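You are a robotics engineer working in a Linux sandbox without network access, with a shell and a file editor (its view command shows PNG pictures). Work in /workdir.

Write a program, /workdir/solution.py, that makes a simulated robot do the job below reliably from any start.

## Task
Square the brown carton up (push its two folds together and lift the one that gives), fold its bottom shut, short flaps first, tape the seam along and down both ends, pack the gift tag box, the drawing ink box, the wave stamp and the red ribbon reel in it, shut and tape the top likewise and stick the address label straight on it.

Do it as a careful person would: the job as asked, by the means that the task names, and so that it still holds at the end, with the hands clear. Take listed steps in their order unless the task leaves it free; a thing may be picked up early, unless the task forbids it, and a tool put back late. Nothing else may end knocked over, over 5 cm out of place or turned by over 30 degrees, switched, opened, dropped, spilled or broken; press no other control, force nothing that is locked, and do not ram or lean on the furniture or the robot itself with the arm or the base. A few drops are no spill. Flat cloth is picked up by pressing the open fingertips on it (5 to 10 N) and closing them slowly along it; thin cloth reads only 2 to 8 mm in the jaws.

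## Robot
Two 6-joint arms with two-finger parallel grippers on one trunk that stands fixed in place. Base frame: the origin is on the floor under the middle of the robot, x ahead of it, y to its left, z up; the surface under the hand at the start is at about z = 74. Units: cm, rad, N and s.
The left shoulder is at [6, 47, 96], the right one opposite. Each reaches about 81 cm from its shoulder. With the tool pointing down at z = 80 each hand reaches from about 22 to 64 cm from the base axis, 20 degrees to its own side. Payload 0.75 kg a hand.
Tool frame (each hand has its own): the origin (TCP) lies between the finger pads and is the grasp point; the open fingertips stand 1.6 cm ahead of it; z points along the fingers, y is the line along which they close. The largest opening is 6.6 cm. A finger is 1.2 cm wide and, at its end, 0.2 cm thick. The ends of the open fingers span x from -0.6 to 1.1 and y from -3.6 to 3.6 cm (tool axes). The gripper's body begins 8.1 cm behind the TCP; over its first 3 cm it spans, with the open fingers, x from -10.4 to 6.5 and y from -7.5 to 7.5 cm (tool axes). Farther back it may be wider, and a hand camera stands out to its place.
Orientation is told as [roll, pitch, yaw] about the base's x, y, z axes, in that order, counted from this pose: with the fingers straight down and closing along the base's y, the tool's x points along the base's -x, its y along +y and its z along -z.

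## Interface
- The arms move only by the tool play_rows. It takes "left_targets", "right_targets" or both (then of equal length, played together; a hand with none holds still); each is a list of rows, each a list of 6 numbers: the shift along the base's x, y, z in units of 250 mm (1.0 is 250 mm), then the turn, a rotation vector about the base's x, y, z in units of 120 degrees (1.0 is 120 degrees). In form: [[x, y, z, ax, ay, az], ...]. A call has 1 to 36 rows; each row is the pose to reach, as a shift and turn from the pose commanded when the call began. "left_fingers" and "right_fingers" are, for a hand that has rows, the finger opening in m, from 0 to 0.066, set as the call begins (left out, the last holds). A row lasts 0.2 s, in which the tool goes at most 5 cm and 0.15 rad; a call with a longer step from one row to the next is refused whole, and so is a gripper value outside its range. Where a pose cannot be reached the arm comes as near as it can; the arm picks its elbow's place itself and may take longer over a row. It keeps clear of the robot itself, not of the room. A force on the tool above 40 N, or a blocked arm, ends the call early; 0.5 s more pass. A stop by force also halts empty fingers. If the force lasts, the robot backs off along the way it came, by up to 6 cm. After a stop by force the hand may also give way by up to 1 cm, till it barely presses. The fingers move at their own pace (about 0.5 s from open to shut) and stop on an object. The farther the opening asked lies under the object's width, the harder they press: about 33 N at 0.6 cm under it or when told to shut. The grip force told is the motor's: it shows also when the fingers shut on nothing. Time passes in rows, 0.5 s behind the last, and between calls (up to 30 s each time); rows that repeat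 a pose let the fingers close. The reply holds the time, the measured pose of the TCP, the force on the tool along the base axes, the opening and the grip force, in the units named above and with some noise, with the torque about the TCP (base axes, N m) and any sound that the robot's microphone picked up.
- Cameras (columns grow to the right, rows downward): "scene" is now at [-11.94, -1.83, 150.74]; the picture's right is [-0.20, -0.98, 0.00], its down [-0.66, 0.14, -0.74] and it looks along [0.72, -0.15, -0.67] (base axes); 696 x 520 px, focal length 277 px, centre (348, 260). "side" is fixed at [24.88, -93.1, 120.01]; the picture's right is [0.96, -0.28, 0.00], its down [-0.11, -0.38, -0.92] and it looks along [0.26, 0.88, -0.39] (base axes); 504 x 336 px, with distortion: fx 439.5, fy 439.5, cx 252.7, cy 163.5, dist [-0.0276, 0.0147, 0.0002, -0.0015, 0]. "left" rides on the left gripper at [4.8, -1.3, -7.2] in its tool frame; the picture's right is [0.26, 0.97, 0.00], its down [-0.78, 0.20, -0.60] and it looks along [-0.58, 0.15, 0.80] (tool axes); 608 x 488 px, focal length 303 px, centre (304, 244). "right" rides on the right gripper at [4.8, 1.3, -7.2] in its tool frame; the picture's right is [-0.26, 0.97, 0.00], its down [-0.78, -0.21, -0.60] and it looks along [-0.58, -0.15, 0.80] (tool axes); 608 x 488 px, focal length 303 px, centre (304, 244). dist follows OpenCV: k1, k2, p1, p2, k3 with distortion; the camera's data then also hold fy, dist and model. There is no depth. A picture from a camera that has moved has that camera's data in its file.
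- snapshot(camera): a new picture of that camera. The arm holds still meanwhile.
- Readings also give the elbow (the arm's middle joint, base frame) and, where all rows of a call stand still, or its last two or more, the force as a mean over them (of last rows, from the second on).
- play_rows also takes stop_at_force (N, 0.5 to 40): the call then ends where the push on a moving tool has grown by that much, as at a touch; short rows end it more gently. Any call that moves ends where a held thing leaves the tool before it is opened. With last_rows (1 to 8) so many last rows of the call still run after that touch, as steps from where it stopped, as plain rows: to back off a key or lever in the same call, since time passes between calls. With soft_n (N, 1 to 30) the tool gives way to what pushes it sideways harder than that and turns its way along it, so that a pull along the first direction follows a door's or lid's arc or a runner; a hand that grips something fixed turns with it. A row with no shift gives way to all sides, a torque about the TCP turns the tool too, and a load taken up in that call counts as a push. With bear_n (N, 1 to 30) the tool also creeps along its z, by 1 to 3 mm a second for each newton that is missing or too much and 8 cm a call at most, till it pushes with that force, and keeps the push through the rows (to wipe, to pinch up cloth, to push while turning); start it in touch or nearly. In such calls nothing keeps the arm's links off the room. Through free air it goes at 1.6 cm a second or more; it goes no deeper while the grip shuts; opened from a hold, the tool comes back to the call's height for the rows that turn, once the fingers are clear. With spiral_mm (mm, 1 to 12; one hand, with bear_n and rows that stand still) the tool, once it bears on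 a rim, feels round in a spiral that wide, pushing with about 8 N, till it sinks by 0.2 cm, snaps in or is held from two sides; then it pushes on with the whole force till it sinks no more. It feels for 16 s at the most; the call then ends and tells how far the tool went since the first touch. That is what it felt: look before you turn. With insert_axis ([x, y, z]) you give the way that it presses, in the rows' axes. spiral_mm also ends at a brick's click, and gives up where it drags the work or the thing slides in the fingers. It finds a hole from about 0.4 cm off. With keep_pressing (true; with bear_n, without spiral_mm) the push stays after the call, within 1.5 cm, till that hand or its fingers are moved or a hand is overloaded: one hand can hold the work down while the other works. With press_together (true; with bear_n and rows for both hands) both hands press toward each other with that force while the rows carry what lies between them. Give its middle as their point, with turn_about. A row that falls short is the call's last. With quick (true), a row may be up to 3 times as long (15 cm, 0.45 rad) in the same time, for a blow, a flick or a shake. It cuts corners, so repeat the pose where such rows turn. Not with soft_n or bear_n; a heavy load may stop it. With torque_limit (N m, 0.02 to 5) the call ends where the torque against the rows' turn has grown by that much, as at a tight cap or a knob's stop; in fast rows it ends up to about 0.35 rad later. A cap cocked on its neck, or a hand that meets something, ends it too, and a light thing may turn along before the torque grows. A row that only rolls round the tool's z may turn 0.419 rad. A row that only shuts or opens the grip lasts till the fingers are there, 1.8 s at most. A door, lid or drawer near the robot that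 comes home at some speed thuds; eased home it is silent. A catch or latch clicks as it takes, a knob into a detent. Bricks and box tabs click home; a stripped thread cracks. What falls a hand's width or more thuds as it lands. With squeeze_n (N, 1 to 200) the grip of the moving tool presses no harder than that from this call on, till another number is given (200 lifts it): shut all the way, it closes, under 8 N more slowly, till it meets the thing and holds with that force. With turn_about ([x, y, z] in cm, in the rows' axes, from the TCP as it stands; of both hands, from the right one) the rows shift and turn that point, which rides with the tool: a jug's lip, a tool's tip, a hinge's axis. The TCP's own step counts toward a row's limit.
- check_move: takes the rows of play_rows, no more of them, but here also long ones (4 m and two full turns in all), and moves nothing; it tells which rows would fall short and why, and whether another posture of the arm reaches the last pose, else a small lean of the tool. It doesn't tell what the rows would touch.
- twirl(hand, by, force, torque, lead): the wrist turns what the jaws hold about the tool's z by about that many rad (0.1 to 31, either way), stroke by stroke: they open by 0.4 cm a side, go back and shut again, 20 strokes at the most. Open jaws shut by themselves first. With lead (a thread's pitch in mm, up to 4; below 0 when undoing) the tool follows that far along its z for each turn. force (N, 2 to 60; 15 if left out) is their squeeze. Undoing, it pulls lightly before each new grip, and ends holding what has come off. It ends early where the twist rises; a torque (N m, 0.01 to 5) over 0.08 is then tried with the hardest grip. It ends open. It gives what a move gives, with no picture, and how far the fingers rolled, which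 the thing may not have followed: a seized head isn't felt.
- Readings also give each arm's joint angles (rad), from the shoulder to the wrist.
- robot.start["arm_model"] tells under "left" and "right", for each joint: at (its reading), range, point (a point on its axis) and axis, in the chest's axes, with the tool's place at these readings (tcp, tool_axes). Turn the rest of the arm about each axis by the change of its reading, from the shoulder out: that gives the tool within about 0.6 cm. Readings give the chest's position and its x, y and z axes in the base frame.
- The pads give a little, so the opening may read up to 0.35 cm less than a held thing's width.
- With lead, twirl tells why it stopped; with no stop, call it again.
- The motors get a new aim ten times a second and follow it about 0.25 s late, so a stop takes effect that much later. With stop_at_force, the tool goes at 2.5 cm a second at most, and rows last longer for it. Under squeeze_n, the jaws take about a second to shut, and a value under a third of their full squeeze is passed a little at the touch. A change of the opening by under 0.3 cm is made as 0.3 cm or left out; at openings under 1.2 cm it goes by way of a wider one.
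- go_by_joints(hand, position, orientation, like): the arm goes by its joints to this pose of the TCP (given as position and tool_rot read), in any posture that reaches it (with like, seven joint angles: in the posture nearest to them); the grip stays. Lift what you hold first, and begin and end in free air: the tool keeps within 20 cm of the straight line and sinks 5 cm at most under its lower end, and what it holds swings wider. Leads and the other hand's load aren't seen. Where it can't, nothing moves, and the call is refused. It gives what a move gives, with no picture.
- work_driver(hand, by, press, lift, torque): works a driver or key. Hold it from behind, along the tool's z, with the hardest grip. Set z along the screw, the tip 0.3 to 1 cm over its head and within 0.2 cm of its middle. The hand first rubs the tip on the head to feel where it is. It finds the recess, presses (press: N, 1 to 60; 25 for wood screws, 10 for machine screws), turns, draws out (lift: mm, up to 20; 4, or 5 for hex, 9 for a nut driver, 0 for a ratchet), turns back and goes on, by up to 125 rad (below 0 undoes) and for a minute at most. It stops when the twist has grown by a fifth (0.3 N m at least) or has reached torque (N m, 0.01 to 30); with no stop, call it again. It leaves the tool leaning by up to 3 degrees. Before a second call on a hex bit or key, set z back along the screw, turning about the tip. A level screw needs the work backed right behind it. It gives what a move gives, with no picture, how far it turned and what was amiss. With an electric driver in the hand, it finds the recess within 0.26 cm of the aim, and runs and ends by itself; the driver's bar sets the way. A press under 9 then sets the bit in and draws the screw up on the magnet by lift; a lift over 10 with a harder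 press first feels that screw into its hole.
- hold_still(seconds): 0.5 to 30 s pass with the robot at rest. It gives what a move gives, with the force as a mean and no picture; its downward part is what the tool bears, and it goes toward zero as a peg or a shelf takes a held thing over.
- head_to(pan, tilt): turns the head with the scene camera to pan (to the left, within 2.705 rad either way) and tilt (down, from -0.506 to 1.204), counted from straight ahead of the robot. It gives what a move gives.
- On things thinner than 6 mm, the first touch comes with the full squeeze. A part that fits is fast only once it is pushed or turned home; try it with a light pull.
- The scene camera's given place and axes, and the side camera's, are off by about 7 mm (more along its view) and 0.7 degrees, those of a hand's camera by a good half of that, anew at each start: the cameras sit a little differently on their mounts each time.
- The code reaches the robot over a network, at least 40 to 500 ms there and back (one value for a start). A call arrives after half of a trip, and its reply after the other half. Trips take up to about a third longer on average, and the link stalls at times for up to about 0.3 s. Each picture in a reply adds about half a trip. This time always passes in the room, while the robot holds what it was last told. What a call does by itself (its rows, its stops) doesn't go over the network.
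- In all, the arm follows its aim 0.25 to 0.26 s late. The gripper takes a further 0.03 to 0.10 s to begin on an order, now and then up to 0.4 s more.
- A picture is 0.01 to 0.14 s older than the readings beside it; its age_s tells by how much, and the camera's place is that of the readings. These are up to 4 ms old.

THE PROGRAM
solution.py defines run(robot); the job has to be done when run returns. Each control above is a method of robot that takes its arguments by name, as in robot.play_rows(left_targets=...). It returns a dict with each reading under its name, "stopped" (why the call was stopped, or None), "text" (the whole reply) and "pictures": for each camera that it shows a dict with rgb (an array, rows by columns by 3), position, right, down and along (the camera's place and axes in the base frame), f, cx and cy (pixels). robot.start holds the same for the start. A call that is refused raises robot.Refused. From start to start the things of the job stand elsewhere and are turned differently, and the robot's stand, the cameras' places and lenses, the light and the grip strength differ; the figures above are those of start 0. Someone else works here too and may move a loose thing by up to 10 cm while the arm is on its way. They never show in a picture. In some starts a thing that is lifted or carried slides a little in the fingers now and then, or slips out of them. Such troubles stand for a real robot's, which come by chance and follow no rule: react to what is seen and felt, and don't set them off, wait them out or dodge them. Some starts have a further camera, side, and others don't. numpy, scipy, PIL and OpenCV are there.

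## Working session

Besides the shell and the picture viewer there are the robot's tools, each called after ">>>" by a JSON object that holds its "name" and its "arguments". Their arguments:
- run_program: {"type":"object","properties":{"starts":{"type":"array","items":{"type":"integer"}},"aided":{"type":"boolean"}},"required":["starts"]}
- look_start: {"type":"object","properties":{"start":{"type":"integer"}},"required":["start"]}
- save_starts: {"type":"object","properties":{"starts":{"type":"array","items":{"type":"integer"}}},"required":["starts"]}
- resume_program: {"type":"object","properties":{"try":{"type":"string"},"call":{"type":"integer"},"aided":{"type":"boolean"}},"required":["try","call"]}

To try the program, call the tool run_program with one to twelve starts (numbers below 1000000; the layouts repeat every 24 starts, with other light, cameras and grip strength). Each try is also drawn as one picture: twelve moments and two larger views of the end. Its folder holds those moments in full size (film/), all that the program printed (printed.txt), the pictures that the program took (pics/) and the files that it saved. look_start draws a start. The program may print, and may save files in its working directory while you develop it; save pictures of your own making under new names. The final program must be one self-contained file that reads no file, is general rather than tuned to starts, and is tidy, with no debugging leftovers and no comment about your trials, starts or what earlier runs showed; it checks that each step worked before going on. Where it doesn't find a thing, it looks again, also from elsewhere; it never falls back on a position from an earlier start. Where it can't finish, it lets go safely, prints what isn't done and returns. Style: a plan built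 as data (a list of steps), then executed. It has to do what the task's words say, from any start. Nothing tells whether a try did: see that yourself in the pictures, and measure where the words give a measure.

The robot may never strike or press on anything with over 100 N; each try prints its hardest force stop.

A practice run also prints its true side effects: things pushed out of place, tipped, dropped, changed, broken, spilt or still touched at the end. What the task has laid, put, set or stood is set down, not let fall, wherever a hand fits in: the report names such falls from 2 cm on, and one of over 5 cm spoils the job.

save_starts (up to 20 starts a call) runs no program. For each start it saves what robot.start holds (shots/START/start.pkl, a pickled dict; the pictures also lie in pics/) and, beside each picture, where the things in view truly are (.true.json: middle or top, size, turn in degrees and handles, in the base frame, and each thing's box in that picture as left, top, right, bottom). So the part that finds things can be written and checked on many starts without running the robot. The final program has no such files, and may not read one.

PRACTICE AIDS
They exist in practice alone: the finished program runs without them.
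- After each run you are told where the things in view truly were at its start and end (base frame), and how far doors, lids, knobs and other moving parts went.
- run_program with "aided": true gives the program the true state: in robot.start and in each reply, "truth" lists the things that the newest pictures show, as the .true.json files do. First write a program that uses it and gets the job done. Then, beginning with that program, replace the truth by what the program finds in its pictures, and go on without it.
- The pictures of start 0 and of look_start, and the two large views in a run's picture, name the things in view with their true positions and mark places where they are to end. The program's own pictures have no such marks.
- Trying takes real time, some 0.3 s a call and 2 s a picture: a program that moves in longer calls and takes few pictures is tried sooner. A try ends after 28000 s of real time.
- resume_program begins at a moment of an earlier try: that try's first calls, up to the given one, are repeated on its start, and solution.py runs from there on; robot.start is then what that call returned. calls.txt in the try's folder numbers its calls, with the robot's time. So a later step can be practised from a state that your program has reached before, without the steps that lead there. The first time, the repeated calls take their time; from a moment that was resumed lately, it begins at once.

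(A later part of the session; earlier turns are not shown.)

```bash
cd /workdir; cat src/h_tape.py src/z_plan.py
```

```text
# ---------------------------------------------------------------- taping

ROLLER = vec(23.5, -3.2, 0)
ROLL, TAPE_WIDTH = vec(12.45, 2.7, 0), 4.8
# The roller's way, counted from the middle of the carton's top: (along, up, lean of the gun, push along, push up).
TO_FAR_END = [(15, -3, 4, 0, 0), (14.5, -6, 0, 0, 0)]
UP_FAR_END = [(11.6, -6, 0, -6, 0), (11.6, -4, 3, -6, 0), (11.6, -2, 6, -6, 0)]
ONTO_TOP = [(11.6, 0, 9, -5, 0), (11.9, 2.2, 12, 0, 0), (9.5, 2.2, 17, 0, 0), (9, 1.3, 18, 0, -5), (7.3, 1.3, 21, 0, -6), (5.3, 1.3, 24, 0, -6)]
ALONG_TOP = [(2, 1.3, 30, 0, -6), (-1.5, 1.3, 36, 0, -6), (-5, 1.3, 42, 0, -6), (-8, 1.3, 46, 0, -6)]
DOWN_NEAR_END = [(-10.5, 1, 49, 0, 0), (-13.2, 0.6, 52, 0, 0), (-13, -1.5, 55, 0, 0), (-11.6, -3, 57, 4, 0), (-11.6, -4.8, 58, 4, 0),
                 (-11.6, -6.6, 58, 4, 0)]
CUT = [(-11.6, -6.6, 44, 4, 0), (-11.6, -6.6, 36, 4, 0), (-11.8, -6.6, 30, 4, 0), (-12, -6.6, 24, 5, 0)]


def roller_at(box, along, up):
    return box.top + box.along * along + UP * up


def gun_at(job, along, up, lean, across=0.0):
    """The tool pose that puts the gun's roller there."""
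    box = job.box
    x, y = box.along * sind(lean) - UP * cosd(lean), box.along * cosd(lean) + UP * sind(lean)
    axes = np.column_stack([x, y, np.cross(x, y)])
    return roller_at(box, along, up) + box.across * across + axes @ (job.gun_hold[0] - ROLLER), axes @ job.gun_hold[1]


def gun_axes(job):
    return job.right.pose[1] @ job.gun_hold[1].T


def on_gun(job, points):
    """Where points of the held gun are."""
    return job.right.pose[0] + (points - job.gun_hold[0]) @ gun_axes(job).T


def sight_gun(job, shift_spread, bank_spread):
    """See how far the hand is off to the side and how far the gun has turned in it; returns how many of its parts were seen."""
    picture, axes = job.look(), gun_axes(job)
    view = (picture.eye - on_gun(job, ROLL)) @ axes
    facing = [level(heading_of(view) + turn) for turn in range(-60, 61, 15)]
    parts = [('tape', TAPE_WIDTH, [ROLL + way * 5.3 for way in facing])]
    if abs(view[0]) < 1.8 * abs(view[1]):
        parts += [('tape', TAPE_WIDTH, [ROLLER + way * 1.2 for way in facing]),
                  ('blue', 2.8 + 2.1 * abs(view[2] / view[1]), [vec(x, 0, 0) for x in np.arange(-4.5, 2)])]
    rows = []
    for paint, width, points in parts:
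        seen = [(point[0], offset) for point in points
                if (offset := band_offset(picture, paint, on_gun(job, point), axes[:, 2], width)) is not None]
        if seen:
            x, offset = np.median(seen, 0)
            rows.append((1, math.radians(x - job.gun_hold[0][0]), offset))
            log('    part', paint, x, len(seen), offset)
    table = np.array(rows + [(0.3 / shift_spread, 0, 0), (0, 0.3 / bank_spread, 0)])
    shift, bank = np.linalg.lstsq(table[:, :2], table[:, 2], rcond=None)[0]
    job.right.seen_off_here(axes[:, 2] * shift)
    job.gun_hold = job.gun_hold[0], rot_y(math.radians(bank)) @ job.gun_hold[1]
    tg(shift, bank)
    return len(rows)


def roll_tape(job, stages):
    """Lead the roller along its way: in the middle by sight, and on the top by feel."""
    box, arm = job.box, job.right
    for along, up, lean, push_along, push_up in stages:
        job.move({'right': gun_at(job, along, up, lean)}, speed=3.5, spin=0.3, hold=1,
                 push={'right': box.along * push_along + UP * (push_up + GUN_WEIGHT)})
        log('stage', along, up, lean, 'w', arm.width, len(job.heard))
        sight_gun(job, 0.3, 1.5)
        off = on_gun(job, ROLLER) - roller_at(box, along, up)
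        arm.trim = arm.trim - box.across * 0.6 * np.clip(off @ box.across, -1, 1)
        if push_up:
            arm.seen_off_here(-UP * 0.7 * np.clip(off[2], -1.5, 1.5))


def hold_flaps(job):
    """Press both long flaps down with the open left hand."""
    box = job.box
    pose = tip_at(box.top - box.along * 4, aim(box.heading - 28, 45))
    job.travel({'left': [shifted(pose, UP * 7), pose]}, job.floor, {'left': WIDEST})
    job.align('left')
    job.move({'left': shifted(pose, UP * 1.5)}, speed=5)
    if job.press({'left': pose}, 11)['left'] > 1.6:
        raise Trouble('the flaps do not lie flat')
    box.folds[:] = 90
    find_box(job, park=())


def hold_at(job, along, across):
    """Shift the left hand to press elsewhere on the top."""
    box = job.box
    pose = tip_at(box.top + box.along * along + box.across * across, aim(box.heading - 65, 55))
    job.shift('left', UP * 2.5, speed=8, push={'left': NONE})
    job.move({'left': shifted(pose, UP * 2.5)}, fingers={'left': 0})
    job.settle('left')
    job.press({'left': pose}, 13)


def start_tape(job):
    """Set the tape's end on the far end wall and roll up it; the roll is heard paying out once the tape has stuck."""
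    arm = job.right
    for spread in ((1.5, 5), (0.5, 2)):
        job.move({'right': gun_at(job, 15, 2, 12)}, speed=10)
        job.settle('right')
        if sight_gun(job, *spread) < 2:
            raise Trouble('the tape gun is not to be seen in the hand')
    arm.bearing = (ROLLER - job.gun_hold[0]) @ job.gun_hold[1]
    for _ in range(4):
        roll_tape(job, TO_FAR_END)
        job.heard = []
        roll_tape(job, UP_FAR_END)
        if 'rip' in job.heard:
            return
        arm.seen_off_here(job.box.along * 1.3)
    raise Trouble('the tape does not stick')


def cut_tape(job):
    """Lean the gun's blade into the tape till it is heard to part."""
    job.heard = []
    for stage in CUT:
        roll_tape(job, [stage])
        if 'snap' in job.heard:
            break
    job.move({'right': gun_at(job, -16.5, -5, stage[2])}, speed=5, push={'right': UP * GUN_WEIGHT})
    job.right.bearing = NONE
    job.shift('right', UP * 12, speed=10)


def check_tape(job):
    """The tape has to lie on the middle of the top and reach down the near end."""
    box = find_box(job)
    picture = job.look()
    spots = [(along, 0) for along in range(-8, 9, 4)] + [(-10.35, -1.5), (-10.35, -3)]
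    offsets = [band_offset(picture, 'tape', roller_at(box, *spot), box.across, TAPE_WIDTH) for spot in spots]
    log('tape', *offsets, '|', *[band_offset(picture, 'tape', roller_at(box, -10.35, -d), box.across, TAPE_WIDTH) for d in (4, 5, 6, 7, 8)])
    if sum(offset is None or abs(offset) > 2 for offset in offsets) > 2:
        raise Trouble('the tape does not cover the seam')


def tape_seam(job, put_away):
    find_box(job)
    take_gun(job)
    stages = TO_FAR_END + UP_FAR_END + ONTO_TOP + ALONG_TOP + DOWN_NEAR_END + CUT
    job.travel({'right': [gun_at(job, 15, 0, 10, -16), gun_at(job, 15, 2, 12)] + [gun_at(job, *stage[:3]) for stage in stages]},
               LOW_FLOOR, push={'right': UP * GUN_WEIGHT})
    hold_flaps(job)
    start_tape(job)
    roll_tape(job, ONTO_TOP)
    hold_at(job, 0, 5.2)
    roll_tape(job, ALONG_TOP)
    hold_at(job, 2, 0.5)
    job.stay(['left'], 2, push={'left': -job.box.along * 3 - UP * 14})
    roll_tape(job, DOWN_NEAR_END)
    cut_tape(job)
    job.stay(['left'], 2, push={'left': NONE})
    job.shift('left', UP * 3, speed=8)
    job.park('left')
    put_away(job)
    check_tape(job)


# ---------------------------------------------------------------- turning the carton over

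PIVOT = 3.4


def by_sides(pivot, heading, turn, clear=0.0):
    """Both hands at the carton's long walls, the right one turned so far about the line between them."""
    leftward, half = level(heading + 90), WIDTH / 2 + BOARD + clear
    askew = np.interp(heading, (-29, -8), (1, 0))
    return {'right': tip_at(pivot - leftward * half, aim(heading + 90, 90, 180 - turn) @ rot_y(math.radians(-17 * cosd(turn)))),
            'left': tip_at(pivot + leftward * half, aim(heading - 90 + 25 * askew, 78 - 14 * askew))}


def squeeze(heading, force):
    return {'right': level(heading + 90) * force, 'left': -level(heading + 90) * force}


def take_sides(job, pivot, turn, onward, width, force):
    heading = job.box.heading
    job.travel(each_hand([by_sides(pivot + UP * 5, heading, turn, 5), by_sides(pivot, heading, turn)] + onward),
               job.floor, {'left': 0, 'right': width})
    job.move(by_sides(pivot, heading, turn, 3), speed=8)
    job.align(*HANDS)
    job.move(by_sides(pivot, heading, turn, 0.3), speed=4)
    job.move(by_sides(pivot, heading, turn), hold=4, push=squeeze(heading, force))
    arms('squeezed')


def leave_sides(job, pivot, turn):
    job.move(by_sides(pivot, job.box.heading, turn, 1), hold=2, push=dict.fromkeys(HANDS, NONE))
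    job.move(by_sides(pivot + UP * 3, job.box.heading, turn, 5), speed=8)


def slide_box(job, y, heading):
    """Slide the taped carton between both hands."""
    for _ in range(4):
        box = find_box(job)
        shift, turn = at_height(work_spot(job, y) - box.middle, 0), heading - box.heading
        if norm(shift) < 2.5 and abs(turn) < 7:
            return
        over, pivot = (180, box.middle + UP * 2.5) if box.middle[2] < ON_FLAPS - 1 else (0, box.middle - UP * 2)
        stages = [(pivot + shift * share, box.heading + turn * share) for share in (1 / 3, 2 / 3, 1)]
        take_sides(job, pivot, over, [by_sides(*stage, over) for stage in stages], WIDEST, 4)
        for stage in stages:
            job.move(by_sides(*stage, over), speed=6, push=squeeze(stage[1], 4))
        box.middle, box.heading = box.middle + shift, heading
        leave_sides(job, pivot + shift, over)
    raise Trouble('the carton does not come into place')


def turn_over(job):
    """Lift the carton between both hands and turn it onto its taped bottom.  It is held near its open end, so its weight helps."""
    box = find_box(job)
    high, low = at_height(box.middle, TABLE + 16), at_height(box.middle, ON_BOTTOM + PIVOT)
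    carry = [by_sides(high, box.heading, turn) for turn in range(0, 181, 15)] + [by_sides(low + UP * 3, box.heading, 180)]
    take_sides(job, box.middle - UP * PIVOT, 0, carry, 4, 6.5)
    job.move(each_hand(carry[:1]), speed=7); tc('up', True)
    job.move(each_hand(carry[1:7]), speed=7); tc('half', True)
    job.move(each_hand(carry[7:13]), speed=7); tc('over', True)
    job.move(each_hand(carry[13:]), speed=7); tc('low', True)
    job.move(by_sides(low - UP * 0.3, box.heading, 180), speed=4, hold=1)
    job.box, job.floor = Box(at_height(low, ON_BOTTOM), box.heading, -box.skew), ON_BOTTOM + 15
    leave_sides(job, low, 180)
    find_box(job)


# ---------------------------------------------------------------- packing

def spread_flaps(job):
    """Bend the long flaps outward, out of the hand's way."""
    for _ in range(3):
        box = find_box(job)
        if max(box.folds[:2]) < -15:
            return
        outward = {'left': box.across, 'right': -box.across}

        def hands(out, up):
            return {hand: tip_at(box.middle + outward[hand] * ((WIDTH + BOARD) / 2 + out) + UP * (LONG_HINGE + up),
                                 aim(heading_of(-outward[hand]) + 25 * (hand == 'left'), 40)) for hand in HANDS}

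        way = [hands(*stage) for stage in ((-2.7, 5.2), (0, 5.2), (2.5, 4.5), (4, 3.3), (4.6, 2.3))]
        job.travel(each_hand([hands(-2.7, 10.5)] + way), job.floor, {'left': 0, 'right': 5})
        job.align(*HANDS)
        job.move(way[0], speed=6)
        job.move(each_hand(way[1:]), speed=4, hold=4, push={hand: outward[hand] * 3 - UP * 2 for hand in HANDS})
        arms('spread'); tc('', True)
        job.move(hands(1, 11), push=dict.fromkeys(HANDS, NONE))
        box.folds[:2] = -28
    raise Trouble('the long flaps do not stay spread')


def pack(job, goods, along, across, slant, beyond):
    """Set a thing down in the carton.  slant: how far the hand leans toward the end where the thing goes."""
    box, arm = find_box(job), job.right
    while not pick(job, 'right', goods, (22,), beyond):
        rake(job, goods)
    axes = about(box.across, -slant) @ aim(heading_of(box.across * across), 22)
    foot = TABLE + 2 * BOARD - (arm.load @ axes[2]).min()

    def pose(share, z):
        return at_height(box.middle, z) + box.along * along * share + box.across * across, axes

    job.travel({'right': [pose(0.7, box.top[2] + 11), pose(1, foot)]}, job.floor)
    job.align('right')
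    job.move({'right': pose(0.7, foot + 5)}, speed=8)
    job.settle('right')
    job.move({'right': pose(1, foot + 3.5)}, speed=5)
    check_hold(job, 'right')
    job.lower('right', pose(1, foot - 0.5))
    arms('in', ['right']); job.look('right'); log('   before', ti(goods.name))
    arm.load, job.held['right'] = None, None
    del job.places[goods]
    job.grip('right', min(WIDEST, arm.width + 1.2), 3)
    job.move({'right': [pose(1, arm.goal[0][2] + 2), pose(0.7, arm.goal[0][2] + 5), pose(0.7, box.top[2] + 10)]}, speed=8)
    job.look('right'); log('   after', ti(goods.name))


# ---------------------------------------------------------------- the label

def sheet_shape(values):
    """The label in the air.  Parameters: the middle of its near edge, then its heading, slope and bank."""
    axes = Rotation.from_euler('ZYX', values[3:], degrees=True).as_matrix()
    return [('white', values[:3] + cuboid((0, 11.4), (-3.8, 3.8), (0,)) @ axes.T)]


def label_over(box, above, ahead):
    return tip_at(box.top + box.across * 2.5 + box.along * (ahead - 4.3) + UP * above, aim(box.heading, 70, -90))


def take_label(job):
    """Pinch the label's free edge and draw it off the feeder."""
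    arm = job.left
    edge, heading = at_height(job.label, LABEL_HEIGHT) - level(job.label[2]) * 5.7, job.label[2]

    def pose(back, above):
        return edge - level(heading) * (0.2 + back) + UP * (0.2 + above), aim(heading, 70, -90)

    job.travel({'left': [pose(6, 2), pose(0, 0), pose(11, 14), label_over(job.box, 10, 1.5)]}, job.floor, {'left': 3})
    for back, above, slack in ((6, 2, 2.5), (3, 0.8, 1)):
        job.move({'left': pose(back, above)}, speed=6)
        job.settle('left')
        fit = refine(job.look('left'), sheet_shape, vec(*edge, heading, 0, 0), (2, 2, 1, 6, 4, 4), slack=slack, on_dark=True)
        log('label', fit.values - vec(*edge, heading, 0, 0), fit.edges, fit.fill, fit.shown, ti('address label'))
        if not fit.good:
            raise Trouble('the label is not to be seen from the hand')
        edge, heading = fit.values[:3], fit.values[3]
    job.move({'left': pose(0, 0)}, speed=4)
    job.settle('left', within=0.15)
    job.grip('left', 0, 5, squeeze_n=200)
    log('width', arm.width)
    if arm.width > 0.25:
        job.grip('left', 3)
        job.move({'left': pose(6, 2)}, speed=6)
        raise Trouble('more than the label is in the fingers')
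    job.move({'left': [pose(3, 0), pose(7, 1), pose(11, 6), pose(11, 14)]}, speed=6)
    job.look(); log('up', ti('address label'))


def stick_label(job):
    box = job.box

    def dab(along, across):
        return tip_at(box.top + box.across * (2.5 + across) + box.along * along, aim(box.heading + 70, 18))

    job.move({'left': label_over(box, 10, 1.5)}, speed=10)
    job.settle('left')
    job.look(); job.look('left'); log('over', ti('address label'))
    job.move({'left': [label_over(box, *stage) for stage in ((6, 1.5), (4.5, 1), (3, 0.5), (1.5, 0.1), (0.6, 0))]}, speed=4, hold=1)
    job.travel({'right': [shifted(dab(2, 0), UP * 3), dab(2, 0)]}, job.floor + 3, {'right': 0})
    job.press({'right': dab(2, 0)}, 6)
    job.grip('left', 1.2)
    job.move({'left': [label_over(box, *stage) for stage in ((1, -2), (1.5, -6), (9, -8))]}, speed=4)
    for spot in ((-2, 0), (-4.8, 2), (-4.8, -2), (4.5, -2), (4.5, 2)):
        job.shift('right', UP * 1.5, speed=6, push={'right': NONE})
        job.move({'right': shifted(dab(*spot), UP * 1.5)}, speed=8)
        job.move({'right': dab(*spot)}, speed=4, hold=2, push={'right': -UP * 6})
    job.shift('right', UP * 3, speed=6, push={'right': NONE})
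    job.park()
    job.look(); log('end', ti('address label')); tc()


# ---------------------------------------------------------------- the plan

PLAN = [
    ('sight the cameras', sight_cameras),
    ('find the things', survey),
    ('move the tape gun aside', park_gun),
    ('move the near goods aside', move_aside, ('right',)),
    ('lay the flat carton out', lay_out_carton),
    ('move the other goods aside', move_aside, HANDS),
    ('square the carton up', square_carton),
    ('stand it on its top flaps', stand_up),
    ('turn its ends to the hands', bring_box, -14.5, -70, 1),
    ('fold the short bottom flaps', fold_short_flaps),
    ('turn its sides to the hands', bring_box, -9, -29, 1),
    ('fold the long bottom flaps', fold_long_flaps),
    ('tape the bottom', tape_seam, park_gun),
    ('slide the carton between the hands', slide_box, -15, -3),
    ('turn it over', turn_over),
    ('spread its long flaps', spread_flaps),
    ('pack the gift tag box', pack, GIFT, 4.7, 2.8, 25, 2),
    ('pack the drawing ink box', pack, INK, 0, -3.7, 0, 0),
    ('pack the wave stamp', pack, STAMP, -4, 2.8, -22, 0),
    ('pack the red ribbon reel', pack, REEL, 0, 3.2, 0, 0),
    ('turn its ends to the hands again', bring_box, -14.5, 110, 3),
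    ('fold the short top flaps', fold_short_flaps),
    ('turn its sides to the hands again', bring_box, -9, -29, 1),
    ('fold the long top flaps', fold_long_flaps),
    ('tape the top and put the tape gun back', tape_seam, return_gun),
    ('slide the carton away from the label feeder', slide_box, -17, -29),
    ('take the address label', take_label),
    ('stick the address label on', stick_label),
]


def recover(job):
    for arm in job.arms.values():
        if arm.load is None:
            job.grip(arm.name, min(WIDEST, arm.width + 1.5))
    job.lift(HANDS, job.floor)


def execute(job, plan):
    for number, (what, act, *arguments) in enumerate(plan):
        for _ in range(2):
            try:
                act(job, *arguments)
                break
            except (Trouble, job.robot.Refused):
                recover(job)
        else:
            print('Not done:', what)
            return


def run(robot):
    execute(Job(robot), PLAN)
```

```bash
cd /workdir; cat dev/harness.py tmp/lib.py tmp/s.py tmp/g2.py tmp/sub.py tmp/l.sh tmp/mock.py tmp/t.py
```

```text
# ================= DEV HARNESS =================
import glob, pickle, os, traceback
np.set_printoptions(precision=1, suppress=True, linewidth=170)
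STOP = None; FROM = None; EXTRA = None; QUIET = True
def freeze(o):
    if isinstance(o, Goods): return ('#goods', o.name)
    if isinstance(o, dict): return ('#dict', [(freeze(k), freeze(v)) for k, v in o.items()])
    if isinstance(o, (list, tuple, set)): return ('#' + type(o).__name__, [freeze(v) for v in o])
    if type(o).__name__ in globals() and hasattr(o, '__dict__'): return ('#obj', type(o).__name__, freeze(o.__dict__))
    return o
def thaw(o):
    if not isinstance(o, tuple): return o
    if o[0] == '#goods': return next(g for g in globals().values() if isinstance(g, Goods) and g.name == o[1])
    if o[0] == '#dict': return {thaw(k): thaw(v) for k, v in o[1]}
    if o[0] == '#obj':
        x = object.__new__(globals()[o[1]]); x.__dict__.update(thaw(o[2])); return x
    return {'#list': list, '#tuple': tuple, '#set': set}[o[0]](thaw(v) for v in o[1])
class Spy:
    def __init__(s, robot):
        s.r = robot; s.start = robot.start; s.Refused = robot.Refused; s.n = 0; s.t = robot.start['t']; s.pics = 0
        s.truth = {t['name']: t for t in robot.start.get('truth', [])}; s.fresh = {}; s.shots = []; s.job = None; s.step = ''; s.pending = None
    def __getattr__(s, name):
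        def call(**k):
            if s.pending:
                n, st, hs = s.pending; s.pending = None
                open('trace.txt', 'a').write(re.sub(r' +', ' ', f'{n} {s.t:.0f} ' + '>'.join(st[-3:]) + ''.join(f' {h[0].upper()} {a.goal[0]} d{a.pose[0] - a.goal[0]} F{np.round(a.force)} w{a.width}' for h in hs for a in [s.job.arms[h]])).replace('[ ', '[').replace('. ', ' ').replace('.]', ']') + '\n')
            r = getattr(s.r, name)(**k); s.n += 1; s.t = r.get('t', s.t)
            if name == 'play_rows':
                s.pending = (s.n, [f.name for f in traceback.extract_stack()[:-1] if f.name not in ('go', 'run', 'execute', '<module>', '_run_code', '_run_module_as_main', 'play', '_play_till_stop', 'call')], [h for h in HANDS if h + '_targets' in k])
            if r.get('stopped'): log('STOP', r['stopped'][:80])
            if r.get('heard') and 'rip' not in r['heard'] or 'snap' in str(r.get('heard')): log('heard', r['heard'])
            if name == 'snapshot':
                s.pics += 1; s.fresh = {t['name']: t for t in r.get('truth', [])}; s.truth.update(s.fresh)
                raw = {a: b for a, b in r['pictures'][k['camera']].items() if a != 'rgb'}
                s.shots.append(dict(n=s.n, t=s.t, step=s.step, camera=k['camera'], raw=raw, truth=s.fresh, job=state(s.job)))
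                pickle.dump(s.shots, open('shots.pkl', 'wb'))
            return r
        return call
def state(job): return freeze({k: v for k, v in job.__dict__.items() if k != 'robot'})
def log(*a):
    t = ' '.join([f'{SPY.t:.0f}'] + [str(np.round(x, 1) if isinstance(x, (float, np.ndarray)) else x) for x in a])
    t = re.sub(r' +', ' ', t).replace('[ ', '[').replace(' ]', ']')
    open('log.txt', 'a').write(t + '\n')
    if not QUIET or 'TROUBLE' in t: print(t)
def true_carton(T=None):
    T = {k[13:]: v for k, v in (SPY.fresh if T is None else T).items() if k.startswith('brown carton')}
    a = [T[k]['now'] for k in ('left wall', 'right wall') if k in T] + [180 - T[k]['now'] for k in ('back wall',) if k in T]
    th = math.radians(a[0]) if a else math.pi / 2
    e = vec(math.cos(th), -math.sin(th), 0); n = vec(math.sin(th), math.cos(th), 0)
    mid = {'front': -7 * e + vec(0, .175, 0), 'back': 7 * e - vec(0, .175, 0), 'left': vec(-10, 0, 0) - .175 * n, 'right': vec(10, 0, 0) + .175 * n}
    P = []
    for k, t in T.items():
        w = k.split()
        if k == '': P.append((mid['front'], t['centre']))
        elif k.endswith('wall'): P.append((mid[w[0]], t['centre']))
        elif k.endswith('flap'): P.append((mid[w[0]] + UP * (5.07 if w[0] in ('front', 'back') else 4.68) * (1 if w[1] == 'top' else -1), t['pivot']))
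    if len(P) < 3: return None
    A = np.array([p[0] for p in P]); B = np.array([p[1] for p in P], float)
    K = Rotation.align_vectors(B - B.mean(0), A - A.mean(0))[0].as_matrix(); c = B.mean(0) - K @ A.mean(0)
    return c, K, math.degrees(th), {''.join(x[0] for x in k.split()[:2]): round(t['now']) for k, t in sorted(T.items()) if k.endswith('flap')}
def tc(tag='', snap=False):
    if snap: SPY.snapshot(camera='scene')
    r = true_carton()
    if r: log(tag, 'TRUE c', r[0], 'ex', round(heading_of(r[1][:, 0]), 1), 'ez', str(np.round(r[1][:, 2], 2).tolist()), 'th', round(r[2]), ' '.join(f'{k}{v}' for k, v in r[3].items() if abs(v) > 4))
def ti(name):
    t = SPY.fresh.get(name)
    return (vec(*t['centre']), t['yaw'], t.get('tilt')) if t else None
def true_gun(T, near):
    t = T.get('blue tape gun')
    if not t: return None
    H = vec(*t['handles'][0]); d = vec(*t['centre']) - H
    def res(x):
        G = exp_rot(x)
        return [*(G @ vec(9.37, 1.8, 0) - d) * 5, math.degrees(math.acos(np.clip(G[2, 2], -1, 1))) - t['tilt'], wrap(heading_of(G[:, 0]) - t['yaw']) * math.hypot(G[0, 0], G[1, 0]) * .5]
    return H, exp_rot(least_squares(res, log_rot(near)).x)
def tg(*fit):
    job = SPY.job; box = job.box; G = job.right.pose[1] @ job.gun_hold[1].T; t = true_gun(SPY.fresh, G); c = true_carton(); B = np.array([box.along, box.across, UP])
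    o = ['gun est', B @ (on_gun(job, ROLLER) - box.top), 'bank', round(math.degrees(G[2, 2]))]
    if t and c:
        ex = c[1][:, 0] * np.sign(c[1][:, 0] @ box.along); B = np.array([ex, np.cross(UP, ex), UP])
        o += ['TRUE', B @ (t[0] + t[1] @ ROLLER - c[0] - UP * 5.25), 'bank', round(math.degrees(t[1][2, 2])), 'yaw', round(math.degrees(t[1][:, 2] @ ex)), 'lean', round(math.degrees(math.atan2(t[1][:, 0] @ ex, -t[1][2, 0])))]
    log(*o, 'F', np.round(B @ job.right.force), *fit)
def arms(tag='', hands=HANDS):
    log(tag, *[x for h in hands for a in [SPY.job.arms[h]] for x in (h[0].upper(), a.pose[0], 'd', a.pose[0] - a.goal[0], 'F', np.round(a.force), 'w', a.width)])
def run(robot):
    global SPY
    SPY = Spy(robot); job = SPY.job = Job(SPY); first = 0; saved = []
    if robot.start['t'] > 0:
        for f in sorted(glob.glob('/workdir/runs/*/steps.pkl'), reverse=True):
            hit = [e for e in pickle.load(open(f, 'rb')) if -6 < e['t'] - SPY.t < 0.06 and all(norm(e['p'][h] - thaw(e['job'])['arms'][h].offset - job.arms[h].pose[0]) < 0.2 for h in HANDS)]
            if hit:
                e = hit[-1]
                if FROM: e = ([x for x in hit if x['next'] == FROM] or hit)[0]
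                job.__dict__.update(thaw(e['job'])); job.left, job.right = job.arms['left'], job.arms['right']; SPY.n = e['n']
                for a in job.arms.values():
                    for k, v in Arm(a.name).__dict__.items(): a.__dict__.setdefault(k, v)
                name = FROM or e['next']; first = [p[0] for p in PLAN].index(name) if name else len(PLAN); print('resumed', f[14:17], name); break
        else: print('NO STATE'); return
    def wrapped(i, what, act):
        def go(job, *a):
            SPY.step = what
            try: act(job, *a)
            except (Trouble, robot.Refused) as e:
                log('TROUBLE in', what, ':', str(e)[:150], [f.name + ':' + str(f.lineno) for f in traceback.extract_tb(e.__traceback__)[1:4]]); raise
            saved.append(dict(t=SPY.t, n=SPY.n, p={h: job.arms[h].pose[0] for h in HANDS}, job=state(job), next=PLAN[i + 1][0] if i + 1 < len(PLAN) else None))
            pickle.dump(saved, open('steps.pkl', 'wb')); log(f'#{SPY.n} {what}')
        return go
    last = [p[0] for p in PLAN].index(STOP) + 1 if STOP else len(PLAN)
    execute(job, [(p[0], wrapped(i, p[0], p[1]), *p[2:]) for i, p in enumerate(PLAN)][first:last])
    if EXTRA: EXTRA(job)
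    print('pictures', SPY.pics, 'last step:', SPY.step, SPY.n)
import glob,json,pickle,time,sys
for f in sorted(glob.glob('/workdir/src/*.py')): exec(compile(open(f).read(),f,'exec'))
np.set_printoptions(precision=2,suppress=True,linewidth=170)
def load(png):
    j=json.load(open(png[:-4]+'.json')); j['rgb']=cv2.imread(png)[...,::-1]; return j
def truth(s):
    T={}
    for f in glob.glob(f'/workdir/shots/{s}/pics/*.true.json'):
        t=json.load(open(f))
        for e in (t if isinstance(t,list) else t.get('things',t)): T[e['name']]=e
    return T
def draw(pic,parts,sc=3,pad=12,size=None,im=None,text=''):
    px=np.vstack([pic.project(p) for _,p in parts]); lo=np.floor(px.min(0)-pad).astype(int); hi=np.ceil(px.max(0)+pad).astype(int)
    if size:
        m=(lo+hi)//2; r=int((hi-lo).max()/2); lo=m-r; hi=m+r; sc=size/(2*r)
    src=(pic.rgb if im is None else np.dstack([im*255]*3))[...,::-1]
    M=np.float32([[sc,0,(-lo[0])*sc],[0,sc,(-lo[1])*sc]]); o=cv2.warpAffine(np.ascontiguousarray(src),M,(size,size) if size else tuple(((hi-lo)*sc).astype(int)),flags=cv2.INTER_CUBIC)
    o=(255*(o.clip(0,255)/255)**.75).astype(np.uint8)
    for n,rows in outline_samples(pic,parts).items():
        P=px[rows[:,0].astype(int)]*(1-rows[:,2:3])+px[rows[:,1].astype(int)]*rows[:,2:3]
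        for p in P: cv2.circle(o,tuple(((p-lo)*sc).round().astype(int).tolist()),0 if size and size<200 else 1,(255,0,255),-1)
    cv2.putText(o,text,(2,11),0,.38,(0,255,255),1)
    return o
def grid(ims,n,f='/workdir/tmp/m.png'):
    h=max(i.shape[0] for i in ims); w=max(i.shape[1] for i in ims)
    ims=[np.pad(i,((0,h-i.shape[0]),(0,w-i.shape[1]),(0,0))) for i in ims]; ims+=[ims[0]*0]*(-len(ims)%n)
    cv2.imwrite(f,np.vstack([np.hstack(ims[i:i+n]) for i in range(0,len(ims),n)]))
exec(open('/workdir/dev/harness.py').read())
def rundir(r,s=None):
    L=sorted(glob.glob('/workdir/runs/%s_start%s'%('*' if r=='l' else '%03d'%int(r),'*' if s is None else s)))
    return L[-1]
def shots(r,s=None,cam=None,step=None):
    d=rundir(r,s); S=pickle.load(open(d+'/shots.pkl','rb')); fs=sorted(f for f in glob.glob(d+'/pics/*.png') if not f.split('/')[-1].startswith('000'))
    for e,f in zip(S,fs[-len(S):] if len(fs)>len(S) else fs): e['file']=f
    return [e for e in S if (cam is None or e['camera']==cam) and (step is None or step in e['step'])]
def replay(e):
    class Rb:
        def snapshot(s,camera):
            return dict(pictures={camera:dict(e['raw'],rgb=cv2.imread(e['file'])[...,::-1])})
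    job=object.__new__(Job); job.__dict__.update(thaw(e['job'])); job.left,job.right=job.arms['left'],job.arms['right']; job.robot=Rb()
    return job,job.look(e['camera'])
def tc(*a,**k): pass
def log(*a): print(*[np.round(x,1) if isinstance(x,(float,np.ndarray)) else x for x in a])
np.set_printoptions(precision=2)
import sys
exec(open('/workdir/tmp/lib.py').read())
# s.py run start t0 t1 cols size radius [cams]
r,s,t0,t1,cols,size,rad=sys.argv[1],None if sys.argv[2]=='-' else int(sys.argv[2]),*map(int,sys.argv[3:8])
ims=[]
for e in shots(r,s):
    if not t0<=round(e['t'])<=t1 or (len(sys.argv)>8 and e['camera'] not in sys.argv[8]): continue
    job,pic=replay(e); raw=cv2.imread(e['file'])
    if e['camera']=='scene':
        c=job.box.middle+UP*4 if job.box else vec(45,-15,80)
        m=pic.project(c); r_=rad*pic.focal/norm(c-pic.eye); lo=m-r_; sc=size/2/r_
        o=cv2.warpAffine(raw,np.float32([[sc,0,-lo[0]*sc],[0,sc,-lo[1]*sc]]),(size,size),flags=cv2.INTER_CUBIC if sc>1 else cv2.INTER_AREA)
    else: o=cv2.resize(cv2.rotate(raw,cv2.ROTATE_180),(size,size*488//608),interpolation=cv2.INTER_AREA)
    o=(255*(o/255.)**.7).astype(np.uint8); cv2.putText(o,str(round(e['t'])),(2,12),0,.45,(0,255,255),1); ims.append(o)
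grid(ims,cols); print(len(ims))
import sys
exec(open('/workdir/tmp/lib.py').read())
for e in shots(sys.argv[1],int(sys.argv[2]),'scene'):
    r=true_carton(e['truth']); job=thaw(e['job'])
    if r and int(sys.argv[3])<=e['t']<=int(sys.argv[4]): print(round(e['t']),r[0],round(heading_of(r[1][:,0]),1),r[1][:,2],round(r[2]),r[3],'L',job['arms']['left'].force)
def sub(p,*pairs):
    p='/workdir/'+p; s=open(p).read()
    for a,b in zip(pairs[::2],pairs[1::2]):
        assert a in s,(p,a)
        s=s.replace(a,b)
    open(p,'w').write(s)
def cut(p,a,b,new):
    p='/workdir/'+p; s=open(p).read(); i=s.index(a); j=s.index(b,i+1) if b else len(s)
    open(p,'w').write(s[:i]+new+s[j:])
#!/bin/bash
# l.sh [dir]  condensed log
d=${1:-$(ls -d /workdir/runs/* | tail -1)}
grep -v ' part \| fingers ' $d/log.txt | awk '/ stage /{s=$3" "$4" "$5" w"$7" h"$8; next} {if(s){print $0" <"s; s=""} else print}' | cut -c1-170
exec(open('/workdir/tmp/lib.py').read())
class Refused(Exception): pass
class Mock:
    """kinematics only"""
    Refused=Refused
    def __init__(m,s):
        m.start=pickle.load(open(f'/workdir/shots/{s}/start.pkl','rb')); m.r=dict(m.start); m.A={h:Arm(h) for h in HANDS}; m.t=0; m.calls=0; m.gbj=0; m.cmd={}
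        for h,a in m.A.items(): a.read(m.start); m.cmd[h]=a.pose
        m.width=lambda h,w: w; m.least=9
    def reply(m):
        m.calls+=1
        for h,a in m.A.items():
            m.r[h+'_position']=a.pose[0]; m.r[h+'_tool_rot']=Rotation.from_matrix(a.pose[1]@TOOL_DOWN).as_euler('xyz'); m.r[h+'_joint angles']=np.insert(a.joints,2,0)
        m.r['t']=m.t; return dict(m.r)
    def play_rows(m,**k):
        for h,a in m.A.items():
            if h+'_targets' in k:
                p,R=m.cmd[h]; last=(p,R)
                for row in k[h+'_targets']:
                    pose=(p+vec(*row[:3])*25,exp_rot(vec(*row[3:])*math.pi/1.5)@R); g=gap(last,pose); assert g[0]<=5 and g[1]<=.15,g; last=pose
                    q=a.nearest(pose,a.joints)
                    if q is None or min((q-LOW_STOPS+vec(0,0,.15,0,0,0)).min(),(HIGH_STOPS-q).min())<0: raise Trouble(f'MOCK limit {h} {pose[0]} {q}')
                    a.joints=q; w=norm(a.chain(q)[2]-a.shoulder); rm=np.minimum(q-LOW_STOPS,HIGH_STOPS-q); kk=rm.argmin()
                    if rm[kk]<m.least: m.least=rm[kk]; m.where=(h,int(kk)+1,np.round(pose[0]).tolist(),round(w,1))
                a.pose=m.cmd[h]=pose; n=len(k[h+'_targets'])
                if h+'_fingers' in k: m.r[h+'_gripper_width']=m.width(h,k[h+'_fingers']*100)
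        m.t+=n*.2+.7; return m.reply()
    def go_by_joints(m,hand,position,orientation,like):
        a=m.A[hand]; a.pose=m.cmd[hand]=(vec(*position),Rotation.from_euler('xyz',orientation).as_matrix()@TOOL_DOWN); a.joints=a.nearest(a.pose,np.delete(like,2)); m.gbj+=1; m.t+=3; return m.reply()
    def head_to(m,**k): return m.reply()
    def hold_still(m,seconds): m.t+=seconds; return m.reply()
_c=Arm.commands
def _cmd(s,path,push):
    rows=_c(s,path,push); return [(shifted(p,s.trim),r[1]) for p,r in zip(path,rows)]
Arm.commands=_cmd
Job.look=lambda job,camera='scene': None
Job.settle=lambda *a,**k: None
def mockjob(s):
    global SPY
    m=Mock(s); job=Job(m); T=truth(s); SPY=m; m.fresh={}; m.job=job
    job.edge=front_edge(Picture(m.start['pictures']['scene'])); job.edge=min(job.edge,35)
    job.places={g:vec(*T[g.name]['centre'][:2],T[g.name]['yaw'],TABLE) for g in GOODS}
    t=T.get('address label',dict(centre=[62,9],yaw=-90)); job.label=vec(*t['centre'][:2],t['yaw']+90,LABEL_HEIGHT)
    c,K,_,_=true_carton(T); job.tube=vec(*(c+K[:,0]*-7)[:2],heading_of(K[:,0])+90,2)
    t=T.get('blue tape gun'); job.gun=vec(*t['handles'][0][:2],t['yaw']) if t else vec(46,-54,10)
    return job,m
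exec(open('/workdir/tmp/mock.py').read())
import traceback,warnings; warnings.simplefilter('ignore')
log=tc=tg=ti=arms=lambda *a,**k: None
def touch_table(job,p): job.move(p)
Motion.feel=lambda s,p: (s.move(p),dict.fromkeys(p,0.))[1]
Arm.force=property(lambda s:vec(0,0,20),lambda s,v:None)
Job.align=lambda *a: None
def wall_angle(job,*a):
    job.tube[3]=next(A); job.floor = max(LOW_FLOOR, TABLE + WIDTH * sind(min(job.tube[3], 90)) + 4); return job.tube[3]
def refine(pic,shape,guess,*a,**k): return Fit(np.array(guess,float),1,1,1)
def find_box(job,park=HANDS):
    if park: job.park()
    if SP and job.box.middle[2]<80 and job.box.folds[0]==0: SP.pop(); job.box.folds[:2]=0 if SP else -27
    job.floor = job.box.middle[2] + LONG_HINGE + FLAP * max(map(cosd, job.box.folds)) + 2.5
    return job.box
def find_gun(p,g,r): return g
def find_goods(p,goods,g,r): return g.copy()
def sight_gun(job,*t): job.gun_hold=(vec(4.7,0,0),aim(0,BETA,180)); return 3
def band_offset(*a): return 0
class H(list):
    def __contains__(s,x): return True
Job.heard=property(lambda s:H(),lambda s,v:None)
for st,edge,hd,BETA in ((0,28,18,42),(21,35,18,52),(16,23,12,58),(22,28,24,36)):
    job,m=mockjob(st); job.edge=edge; job.tube=vec(max(42.5,edge+8.5)-1,-15.5,hd,2,TABLE); A=iter((2,25,90,90)); SP=[1,1,1]
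    job.gun_home=job.gun; job.gun=vec(edge+12,-63,0)
    for g,(x,y) in zip(GOODS,shelf_spots(job)): job.places[g]=vec(x,y,heading_of(vec(x,y,0)-job.right.shoulder),TABLE)
    for p in PLAN[6:]:
        m.width=lambda h,w:max(w,p[2].size[1] if p[1] is pack else 2.1 if p[1] in (tape_seam,park_gun,return_gun) and h=='right' else .3 if p[1] is bring_box else 0)
        m.least=9; t0=m.t
        try:
            p[1](job,*p[2:])
            if m.least<.12: print('    ',p[0],round(m.least,2),m.where)
        except Trouble as e: print(edge,hd,p[0],e,[f.name+':'+str(f.lineno) for f in traceback.extract_tb(e.__traceback__)][1:]); break
    else: print('ok',m.t,m.gbj,m.calls)
```

```bash
cd /workdir; tmp/l.sh runs/077_start16 | tail -75; tail -50 runs/077_start16/trace.txt | cut -c1-200
```

```text
1195 box [42.2 -14.3 -71.1 -4. -40.8 -31.2 84.3 88.] 0.9 0.9 1.0
1195 TRUE c [43.6 -14. 79.5] ex -70.8 ez [0.04, 0.01, 1.0] th 88 bt-33 lt84 rb90 rt88
1202 align right None
1206 pinch 0.4
1214 TROUBLE in turn its sides to the hands again : right hand out of reach, approached as far as the arm can ['bring_box:1599', 'swing:1589', 'grip:344']
1223 box [42.9 -7.3 -32.1 -4.9 -46.2 -26.2 83.6 88.] 1.0 0.9 0.9
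1223 TRUE c [44.3 -7.1 79.5] ex -32.1 ez [0.02, 0.03, 1.0] th 88 bt-33 fb88 ft-36 lb90 lt84
1232 align right [-0.9 -0.3 0.]
1236 pinch 0.3
1246 box [43.2 -8. -27.9 -5.1 -46.5 -19.6 83.2 88.] 0.9 0.9 0.8
1246 TRUE c [44.6 -7.7 79.5] ex -27.7 ez [0.02, 0.04, 1.0] th 88 bt-26 fb88 ft-36 lb90 lt84
1246 #954 turn its sides to the hands again
1254 align left [0.8 0.8 0.]
1254 align right [0.2 -0.1 0.]
1275 folded L [43.9 -5.1 85.9] d [0.1 -0.9 0.9] F [0. -0. 14.] w 0.0 R [41.2 -10.8 85.3] d [-0.8 0.8 0.2] F [-4. -3. 26.] w 6.6
1275 TRUE c [43.9 -8.8 79.5] ex -26.6 ez [-0.02, -0.03, 1.0] th 88 bb89 bt91 fb88 ft91 lb90 lt95 rt99
1282 box [42.8 -8.4 -27.3 -2.5 48.9 57.1 79. 85.8] 1.0 0.9 1.0
1282 TRUE c [44.1 -8.5 79.5] ex -26.6 ez [0.02, 0.03, 1.0] th 88 bt52 fb88 ft51 lb90 lt88
1282 #981 fold the long top flaps
1282 box [42.8 -8.4 -27.3 -2.8 48.7 58. 75.9 85.1] 1.0 0.9 1.0
1282 TRUE c [44.1 -8.5 79.5] ex -26.6 ez [0.02, 0.03, 1.0] th 88 bt52 fb88 ft51 lb90 lt88
1290 gun [35.2 -63. 0.] [34.7 -63.4 -0.2] ([[35.4, -63.2, 76.9]], 1.0)
1312 align left [-0.2 0.4 0.]
1322 felt left 0.5 0.99
1323 box [42.5 -8.4 -27.3 -3.8 90.1 96.8 89.1 90.] 1.0 0.9 0.7
1323 TRUE c [43.9 -8.2 79.5] ex -26.7 ez [0.02, 0.03, 1.0] th 88 bb89 bt90 fb88 ft90 lb90 lt90
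1328 gun est [15.1 -0.7 1.8] bank 1 TRUE [13.4 -1.4 1.8] bank 1 yaw 1 lean 12 F [-4. -5. -6.] 0.1 2.1
1331 gun est [15.2 0.1 2.1] bank 0 TRUE [13.6 -0.5 2.1] bank -1 yaw 0 lean 11 F [-2. -2. -7.] -0.1 -0.1
1334 gun est [15.1 0.4 -2.3] bank -1 TRUE [13.6 -0.2 -2.] bank -2 yaw 2 lean 3 F [-5. -5. -5.] -0.0 -0.5 <15 -3 4 w2.2 h1
1336 gun est [14.7 -0. -5.5] bank -1 TRUE [13.1 -0.4 -5.] bank -2 yaw -2 lean -1 F [-4. -4. -5.] -0.0 -0.5 <14.5 -6 0 w2.2 h1
1338 gun est [11.9 -0.4 -6.] bank 0 TRUE [11.4 -0.6 -5.7] bank -2 yaw 0 lean 2 F [11. 6. -4.] 0.1 0.4 <11.6 -6 0 w2.2 h1
1340 heard snap, rip
1340 gun est [11.7 -0.2 -4.2] bank 0 TRUE [11.5 -0.3 -4.1] bank -2 yaw 1 lean 6 F [10. 5. -7.] 0.0 -0.0 <11.6 -4 3 w2.2 h3
1341 gun est [11.6 0.1 -2.2] bank 0 TRUE [11.5 -0. -2.1] bank -2 yaw 2 lean 9 F [10. 6. -6.] -0.0 -0.1 <11.6 -2 6 w2.2 h4
1343 gun est [10.9 0.5 0.5] bank 0 TRUE [10.7 0.1 0.6] bank -2 yaw 3 lean 12 F [8. 6. -2.] 0.0 0.4 <11.6 0 9 w2.2 h5
1345 gun est [11.7 0. 2.] bank -1 TRUE [10.3 -0.4 1.9] bank -2 yaw 0 lean 11 F [1. 4. -5.] 0.0 -0.8 <11.9 2.2 12 w2.2 h5
1347 gun est [9.8 -0.6 2.3] bank 0 TRUE [8.7 -1.2 2.] bank 0 yaw 0 lean 17 F [5. 7. -3.] 0.1 0.5 <9.5 2.2 17 w2.2 h5
1348 gun est [9.1 -0.2 1.6] bank 1 TRUE [8. -0.7 1.1] bank 0 yaw 1 lean 18 F [2. 5. 2.] 0.0 0.7 <9 1.3 18 w2.2 h5
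1350 gun est [8. -0.2 1.5] bank 1 TRUE [7.3 -0.7 1.2] bank 0 yaw 1 lean 22 F [3. 6. 2.] 0.0 0.1 <7.3 1.3 21 w2.2 h6
1352 gun est [6.1 -0.1 1.4] bank 0 TRUE [5.4 -0.7 1.1] bank 0 yaw 1 lean 25 F [2. 7. 2.] 0.0 0.0 <5.3 1.3 24 w2.2 h7
1364 felt left 1.4 -0.68
1367 gun est [2.4 0. 1.1] bank 1 TRUE [2.6 -0.7 1.2] bank 0 yaw -1 lean 31 F [0. 7. -0.] 0.0 0.0 <2 1.3 30 w2.2 h8
1370 gun est [-1.6 -0.3 1.] bank 0 TRUE [-0.9 -1.2 1.2] bank 0 yaw -2 lean 37 F [1. -2. -2.] 0.0 0.0 <-1.5 1.3 36 w2.2 h8
1372 gun est [-4.4 -0.4 1.] bank 1 TRUE [-3.6 -1.1 1.1] bank 1 yaw -1 lean 45 F [2. -4. -0.] 0.0 0.0 <-5 1.3 42 w2.2 h9
1375 gun est [-7.5 -0.1 1.1] bank 1 TRUE [-6.6 -0.6 1.2] bank 1 yaw -1 lean 49 F [4. -4. -1.] 0.2 0.5 <-8 1.3 46 w2.2 h10
1383 felt left 0.5 0.00
1387 gun est [-9.9 0.9 2.1] bank -1 TRUE [-8.9 0.4 2.1] bank -1 yaw -1 lean 53 F [2. -4. -4.] 0.1 0.1 <-10.5 1 49 w2.2 h11
1389 gun est [-12.7 0.6 1.8] bank -1 TRUE [-11.7 0.1 2.] bank -1 yaw -1 lean 56 F [4. -5. -4.] -0.0 -0.0 <-13.2 0.6 52 w2.2 h11
1391 gun est [-12.5 0.2 -0.4] bank -1 TRUE [-11.4 -0.3 -0.1] bank -1 yaw -1 lean 59 F [1. 1. -3.] -0.0 -0.0 <-13 -1.5 55 w2.2 h11
1393 gun est [-12.1 0.3 -1.7] bank -2 TRUE [-11.7 -0. -1.9] bank -2 yaw 1 lean 58 F [-6. -1. -2.] -0.0 -0.1 <-11.6 -3 57 w2.2 h12
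1394 gun est [-11.9 0.2 -3.7] bank -2 TRUE [-11.7 0.2 -4.1] bank -2 yaw 1 lean 58 F [-7. -0. -2.] -0.0 -0.0 <-11.6 -4.8 58 w2.2 h13
1396 heard snap, rip
1396 gun est [-12. 2.9 -5.3] bank -5 TRUE [-11.6 0. -5.7] bank -2 yaw 2 lean 58 F [-6. -0. -1.] -0.6 -6.5 <-11.6 -6.6 58 w2.2 h15
1398 gun est [-11.2 -1.6 -5.8] bank 0 TRUE [-11.7 -2.8 -6.6] bank 2 yaw -1 lean 42 F [-7. 5. -7.] 0.5 1.2 <-11.6 -6.6 44 w2.2 h1
1400 heard snap
1400 gun est [-11.4 0.2 -5.2] bank -1 TRUE [-12. -1. -6.1] bank 1 yaw 1 lean 35 F [-9. 4. -2.] 0.0 0.0 <-11.6 -6.6 36 w2.2 h2
1430 box [54.5 -13.4 -8.2 2.8 90.1 96.8 88.8 90.1] 0.4 0.7 1.0
1430 TROUBLE in tape the top and put the tape gun back : the carton is not to be seen ['tape_seam:1842', 'check_tape:1814', 'find_box:1528']
1434 box [54.4 -13.4 -8.2 2.8 90.1 96.8 89. 90.] 0.4 0.7 1.0
1434 TROUBLE in tape the top and put the tape gun back : the carton is not to be seen ['tape_seam:1824', 'find_box:1528']
1039 1352 tape_seam>roll_tape>move R [43 -8.7 104.3] d[0.4 -0 -0 ] F[5 5 2] w2.18
1041 1354 hold_at>shift>move L [38.6 -5.6 88.1] d[-0.1 0.2 -1 ] F[0 -1 -3] w6.59
1042 1355 tape_seam>hold_at>move L [44.9 -2.5 87.9] d[0.2 0.4 -0.4] F[-5 4 2] w2.59
1043 1356 hold_at>settle>stay L [44.9 -2.5 87.9] d[-0.1 0 -0.4] F[-2 1 1] w0.0
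1044 1357 hold_at>settle>stay L [44.9 -2.5 87.9] d[-0 -0.1 -0.1] F[-5 3 0] w0.0
1045 1358 press>feel>move L [44.9 -2.5 86.3] d[0 -0.2 0.4] F[-1 1 2] w0.0
1046 1360 press>feel>move L [44.9 -2.5 85.9] d[0.1 -0.2 0.4] F[1 -1 1] w0.0
1047 1360 press>feel>move L [44.9 -2.5 85.4] d[0.1 -0.2 0.5] F[0 0 2] w0.0
1048 1362 press>feel>move L [44.9 -2.5 85 ] d[0.1 -0.1 0.2] F[1 1 0] w0.0
1049 1362 press>feel>move L [44.9 -2.5 84.5] d[0.1 -0.2 0.3] F[-2 2 3] w0.0
1050 1364 press>feel>move L [44.9 -2.5 84.7] d[0.1 -0.2 0.7] F[-2 2 5] w0.0
1051 1365 hold_at>press>move L [44.9 -2.5 85.4] d[0.1 0.1 -0.1] F[2 -1 12] w0.0
1052 1367 tape_seam>roll_tape>move R [38.4 -6.3 103.7] d[0.3 0.2 -0.2] F[4 6 -0] w2.18
1054 1370 tape_seam>roll_tape>move R [33.6 -3.8 102.9] d[0 -0.1 -0.2] F[-0 -2 -2] w2.18
1056 1372 tape_seam>roll_tape>move R [29 -1.4 101.9] d[0.2 -0 -0.6] F[0 -5 -0] w2.18
1058 1375 tape_seam>roll_tape>move R [25.3 0.5 101.2] d[0.5 0.4 -0.4] F[2 -5 -1] w2.18
1060 1376 hold_at>shift>move L [44.9 -2.5 87.9] d[-0 0.1 -0.6] F[2 -2 -3] w0.0
1061 1377 tape_seam>hold_at>move L [44.5 -7.6 87.9] d[-0.3 -0.3 0.2] F[-5 5 1] w0.0
1062 1378 hold_at>settle>stay L [44.5 -7.6 87.9] d[-0.1 -0.3 0.2] F[-0 -0 1] w0.0
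1063 1379 hold_at>settle>stay L [44.5 -7.6 87.9] d[0.1 0 -0.2] F[2 -1 1] w0.0
1064 1380 press>feel>move L [44.5 -7.6 86.3] d[-0.1 0.1 -0 ] F[1 -1 2] w0.0
1065 1381 press>feel>move L [44.5 -7.6 85.9] d[-0.1 0.2 -0.4] F[-3 3 2] w0.0
1066 1382 press>feel>move L [44.5 -7.6 85.4] d[-0.1 0.1 0 ] F[-5 5 4] w0.0
1067 1383 press>feel>move L [44.5 -7.6 85 ] d[0 0.1 0.5] F[-3 2 6] w0.0
1068 1384 hold_at>press>move L [44.5 -7.6 85.4] d[0.3 0.4 -0 ] F[3 -2 16] w0.0
1069 1385 tape_seam>stay L [44.5 -7.6 85.4] d[-0 0.3 -0.1] F[-2 1 20] w0.0
1070 1387 tape_seam>roll_tape>move R [22.4 2 100.2] d[0.6 0.7 0.7] F[0 -5 -4] w2.18
1072 1389 tape_seam>roll_tape>move R [19.3 3.6 99.2] d[0.2 0.3 0.8] F[1 -6 -4] w2.18
1074 1391 tape_seam>roll_tape>move R [18.9 3.8 96.4] d[0 -0 0.7] F[1 1 -3] w2.18
1076 1393 tape_seam>roll_tape>move R [19.7 3.4 94.4] d[-0.9 0 0.9] F[-6 2 -2] w2.18
1078 1394 tape_seam>roll_tape>move R [19.5 3.5 92.4] d[-0.6 -0.1 0.8] F[-6 3 -2] w2.21
1080 1396 tape_seam>roll_tape>move R [19.5 3.5 90.6] d[-0.7 -0.2 0.8] F[-6 2 -1] w2.21
1082 1398 cut_tape>roll_tape>move R [22.6 1.9 93.6] d[-0.6 -0.8 0.4] F[-4 7 -7] w2.24
1084 1400 cut_tape>roll_tape>move R [24.7 0.8 95 ] d[-0.7 0.1 0.9] F[-6 8 -2] w2.24
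1086 1402 tape_seam>cut_tape>move R [20.3 3.1 96.6] d[-0.1 -0.6 0.5] F[1 -5 -3] w2.24
1087 1404 cut_tape>shift>move R [20.3 3.1 108.6] d[-0.1 -0.5 0.2] F[-1 2 -7] w2.24
1088 1405 tape_seam>stay L [44.5 -7.6 85.4] d[0 0.2 -0.1] F[0 -0 4] w0.0
1089 1406 tape_seam>shift>move L [44.7 -8 88.7] d[-0 0.5 -1.2] F[1 -1 -2] w0.0
1090 1409 tape_seam>park>travel L [31 27 103] d[0.1 -0.3 -0.7] F[2 -3 -0] w0.0
1091 1417 return_gun>lay_gun>travel R [47 -45.2 88.1] d[-1.3 -0.2 -2.1] F[-0 -1 -2] w2.18
1092 1418 return_gun>lay_gun>travel R [46.1 -49.6 87.3] d[-1.4 -0.2 -2.2] F[1 -0 -2] w2.18
1093 1419 lay_gun>travel>move R [46.1 -49.6 81.4] d[-1.5 -0.1 -2.5] F[1 -0 -2] w2.18
1094 1421 return_gun>lay_gun>move R [46.1 -49.6 77 ] d[-0.6 -0.1 -0.9] F[-10 1 27] w2.18
1095 1422 lay_gun>grip>stay R [46.1 -49.6 77 ] d[-1.3 -0 -2.2] F[-3 2 4] w5.47
1096 1424 lay_gun>shift>move R [44.2 -50.2 83 ] d[-1.4 0 -2.3] F[1 -1 -4] w5.47
1097 1425 travel>lift>move R [44.2 -50.2 88.1] d[-1.7 0 -2.3] F[-1 -0 -2] w5.47
1098 1430 find_box>park>travel R [34 -52 103] d[-1.5 -0.1 -2.2] F[0 1 -2] w5.47
1100 1432 recover>grip>stay L [31 27 103] d[-0 -0 -0.7] F[1 -1 -1] w1.5
1101 1434 recover>grip>stay R [34 -52 103] d[-1.4 -0.1 -2.1] F[0 -0 -2] w6.56
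1103 1436 recover>grip>stay L [31 27 103] d[-0 0 -0.7] F[2 -1 -1] w3.01
```

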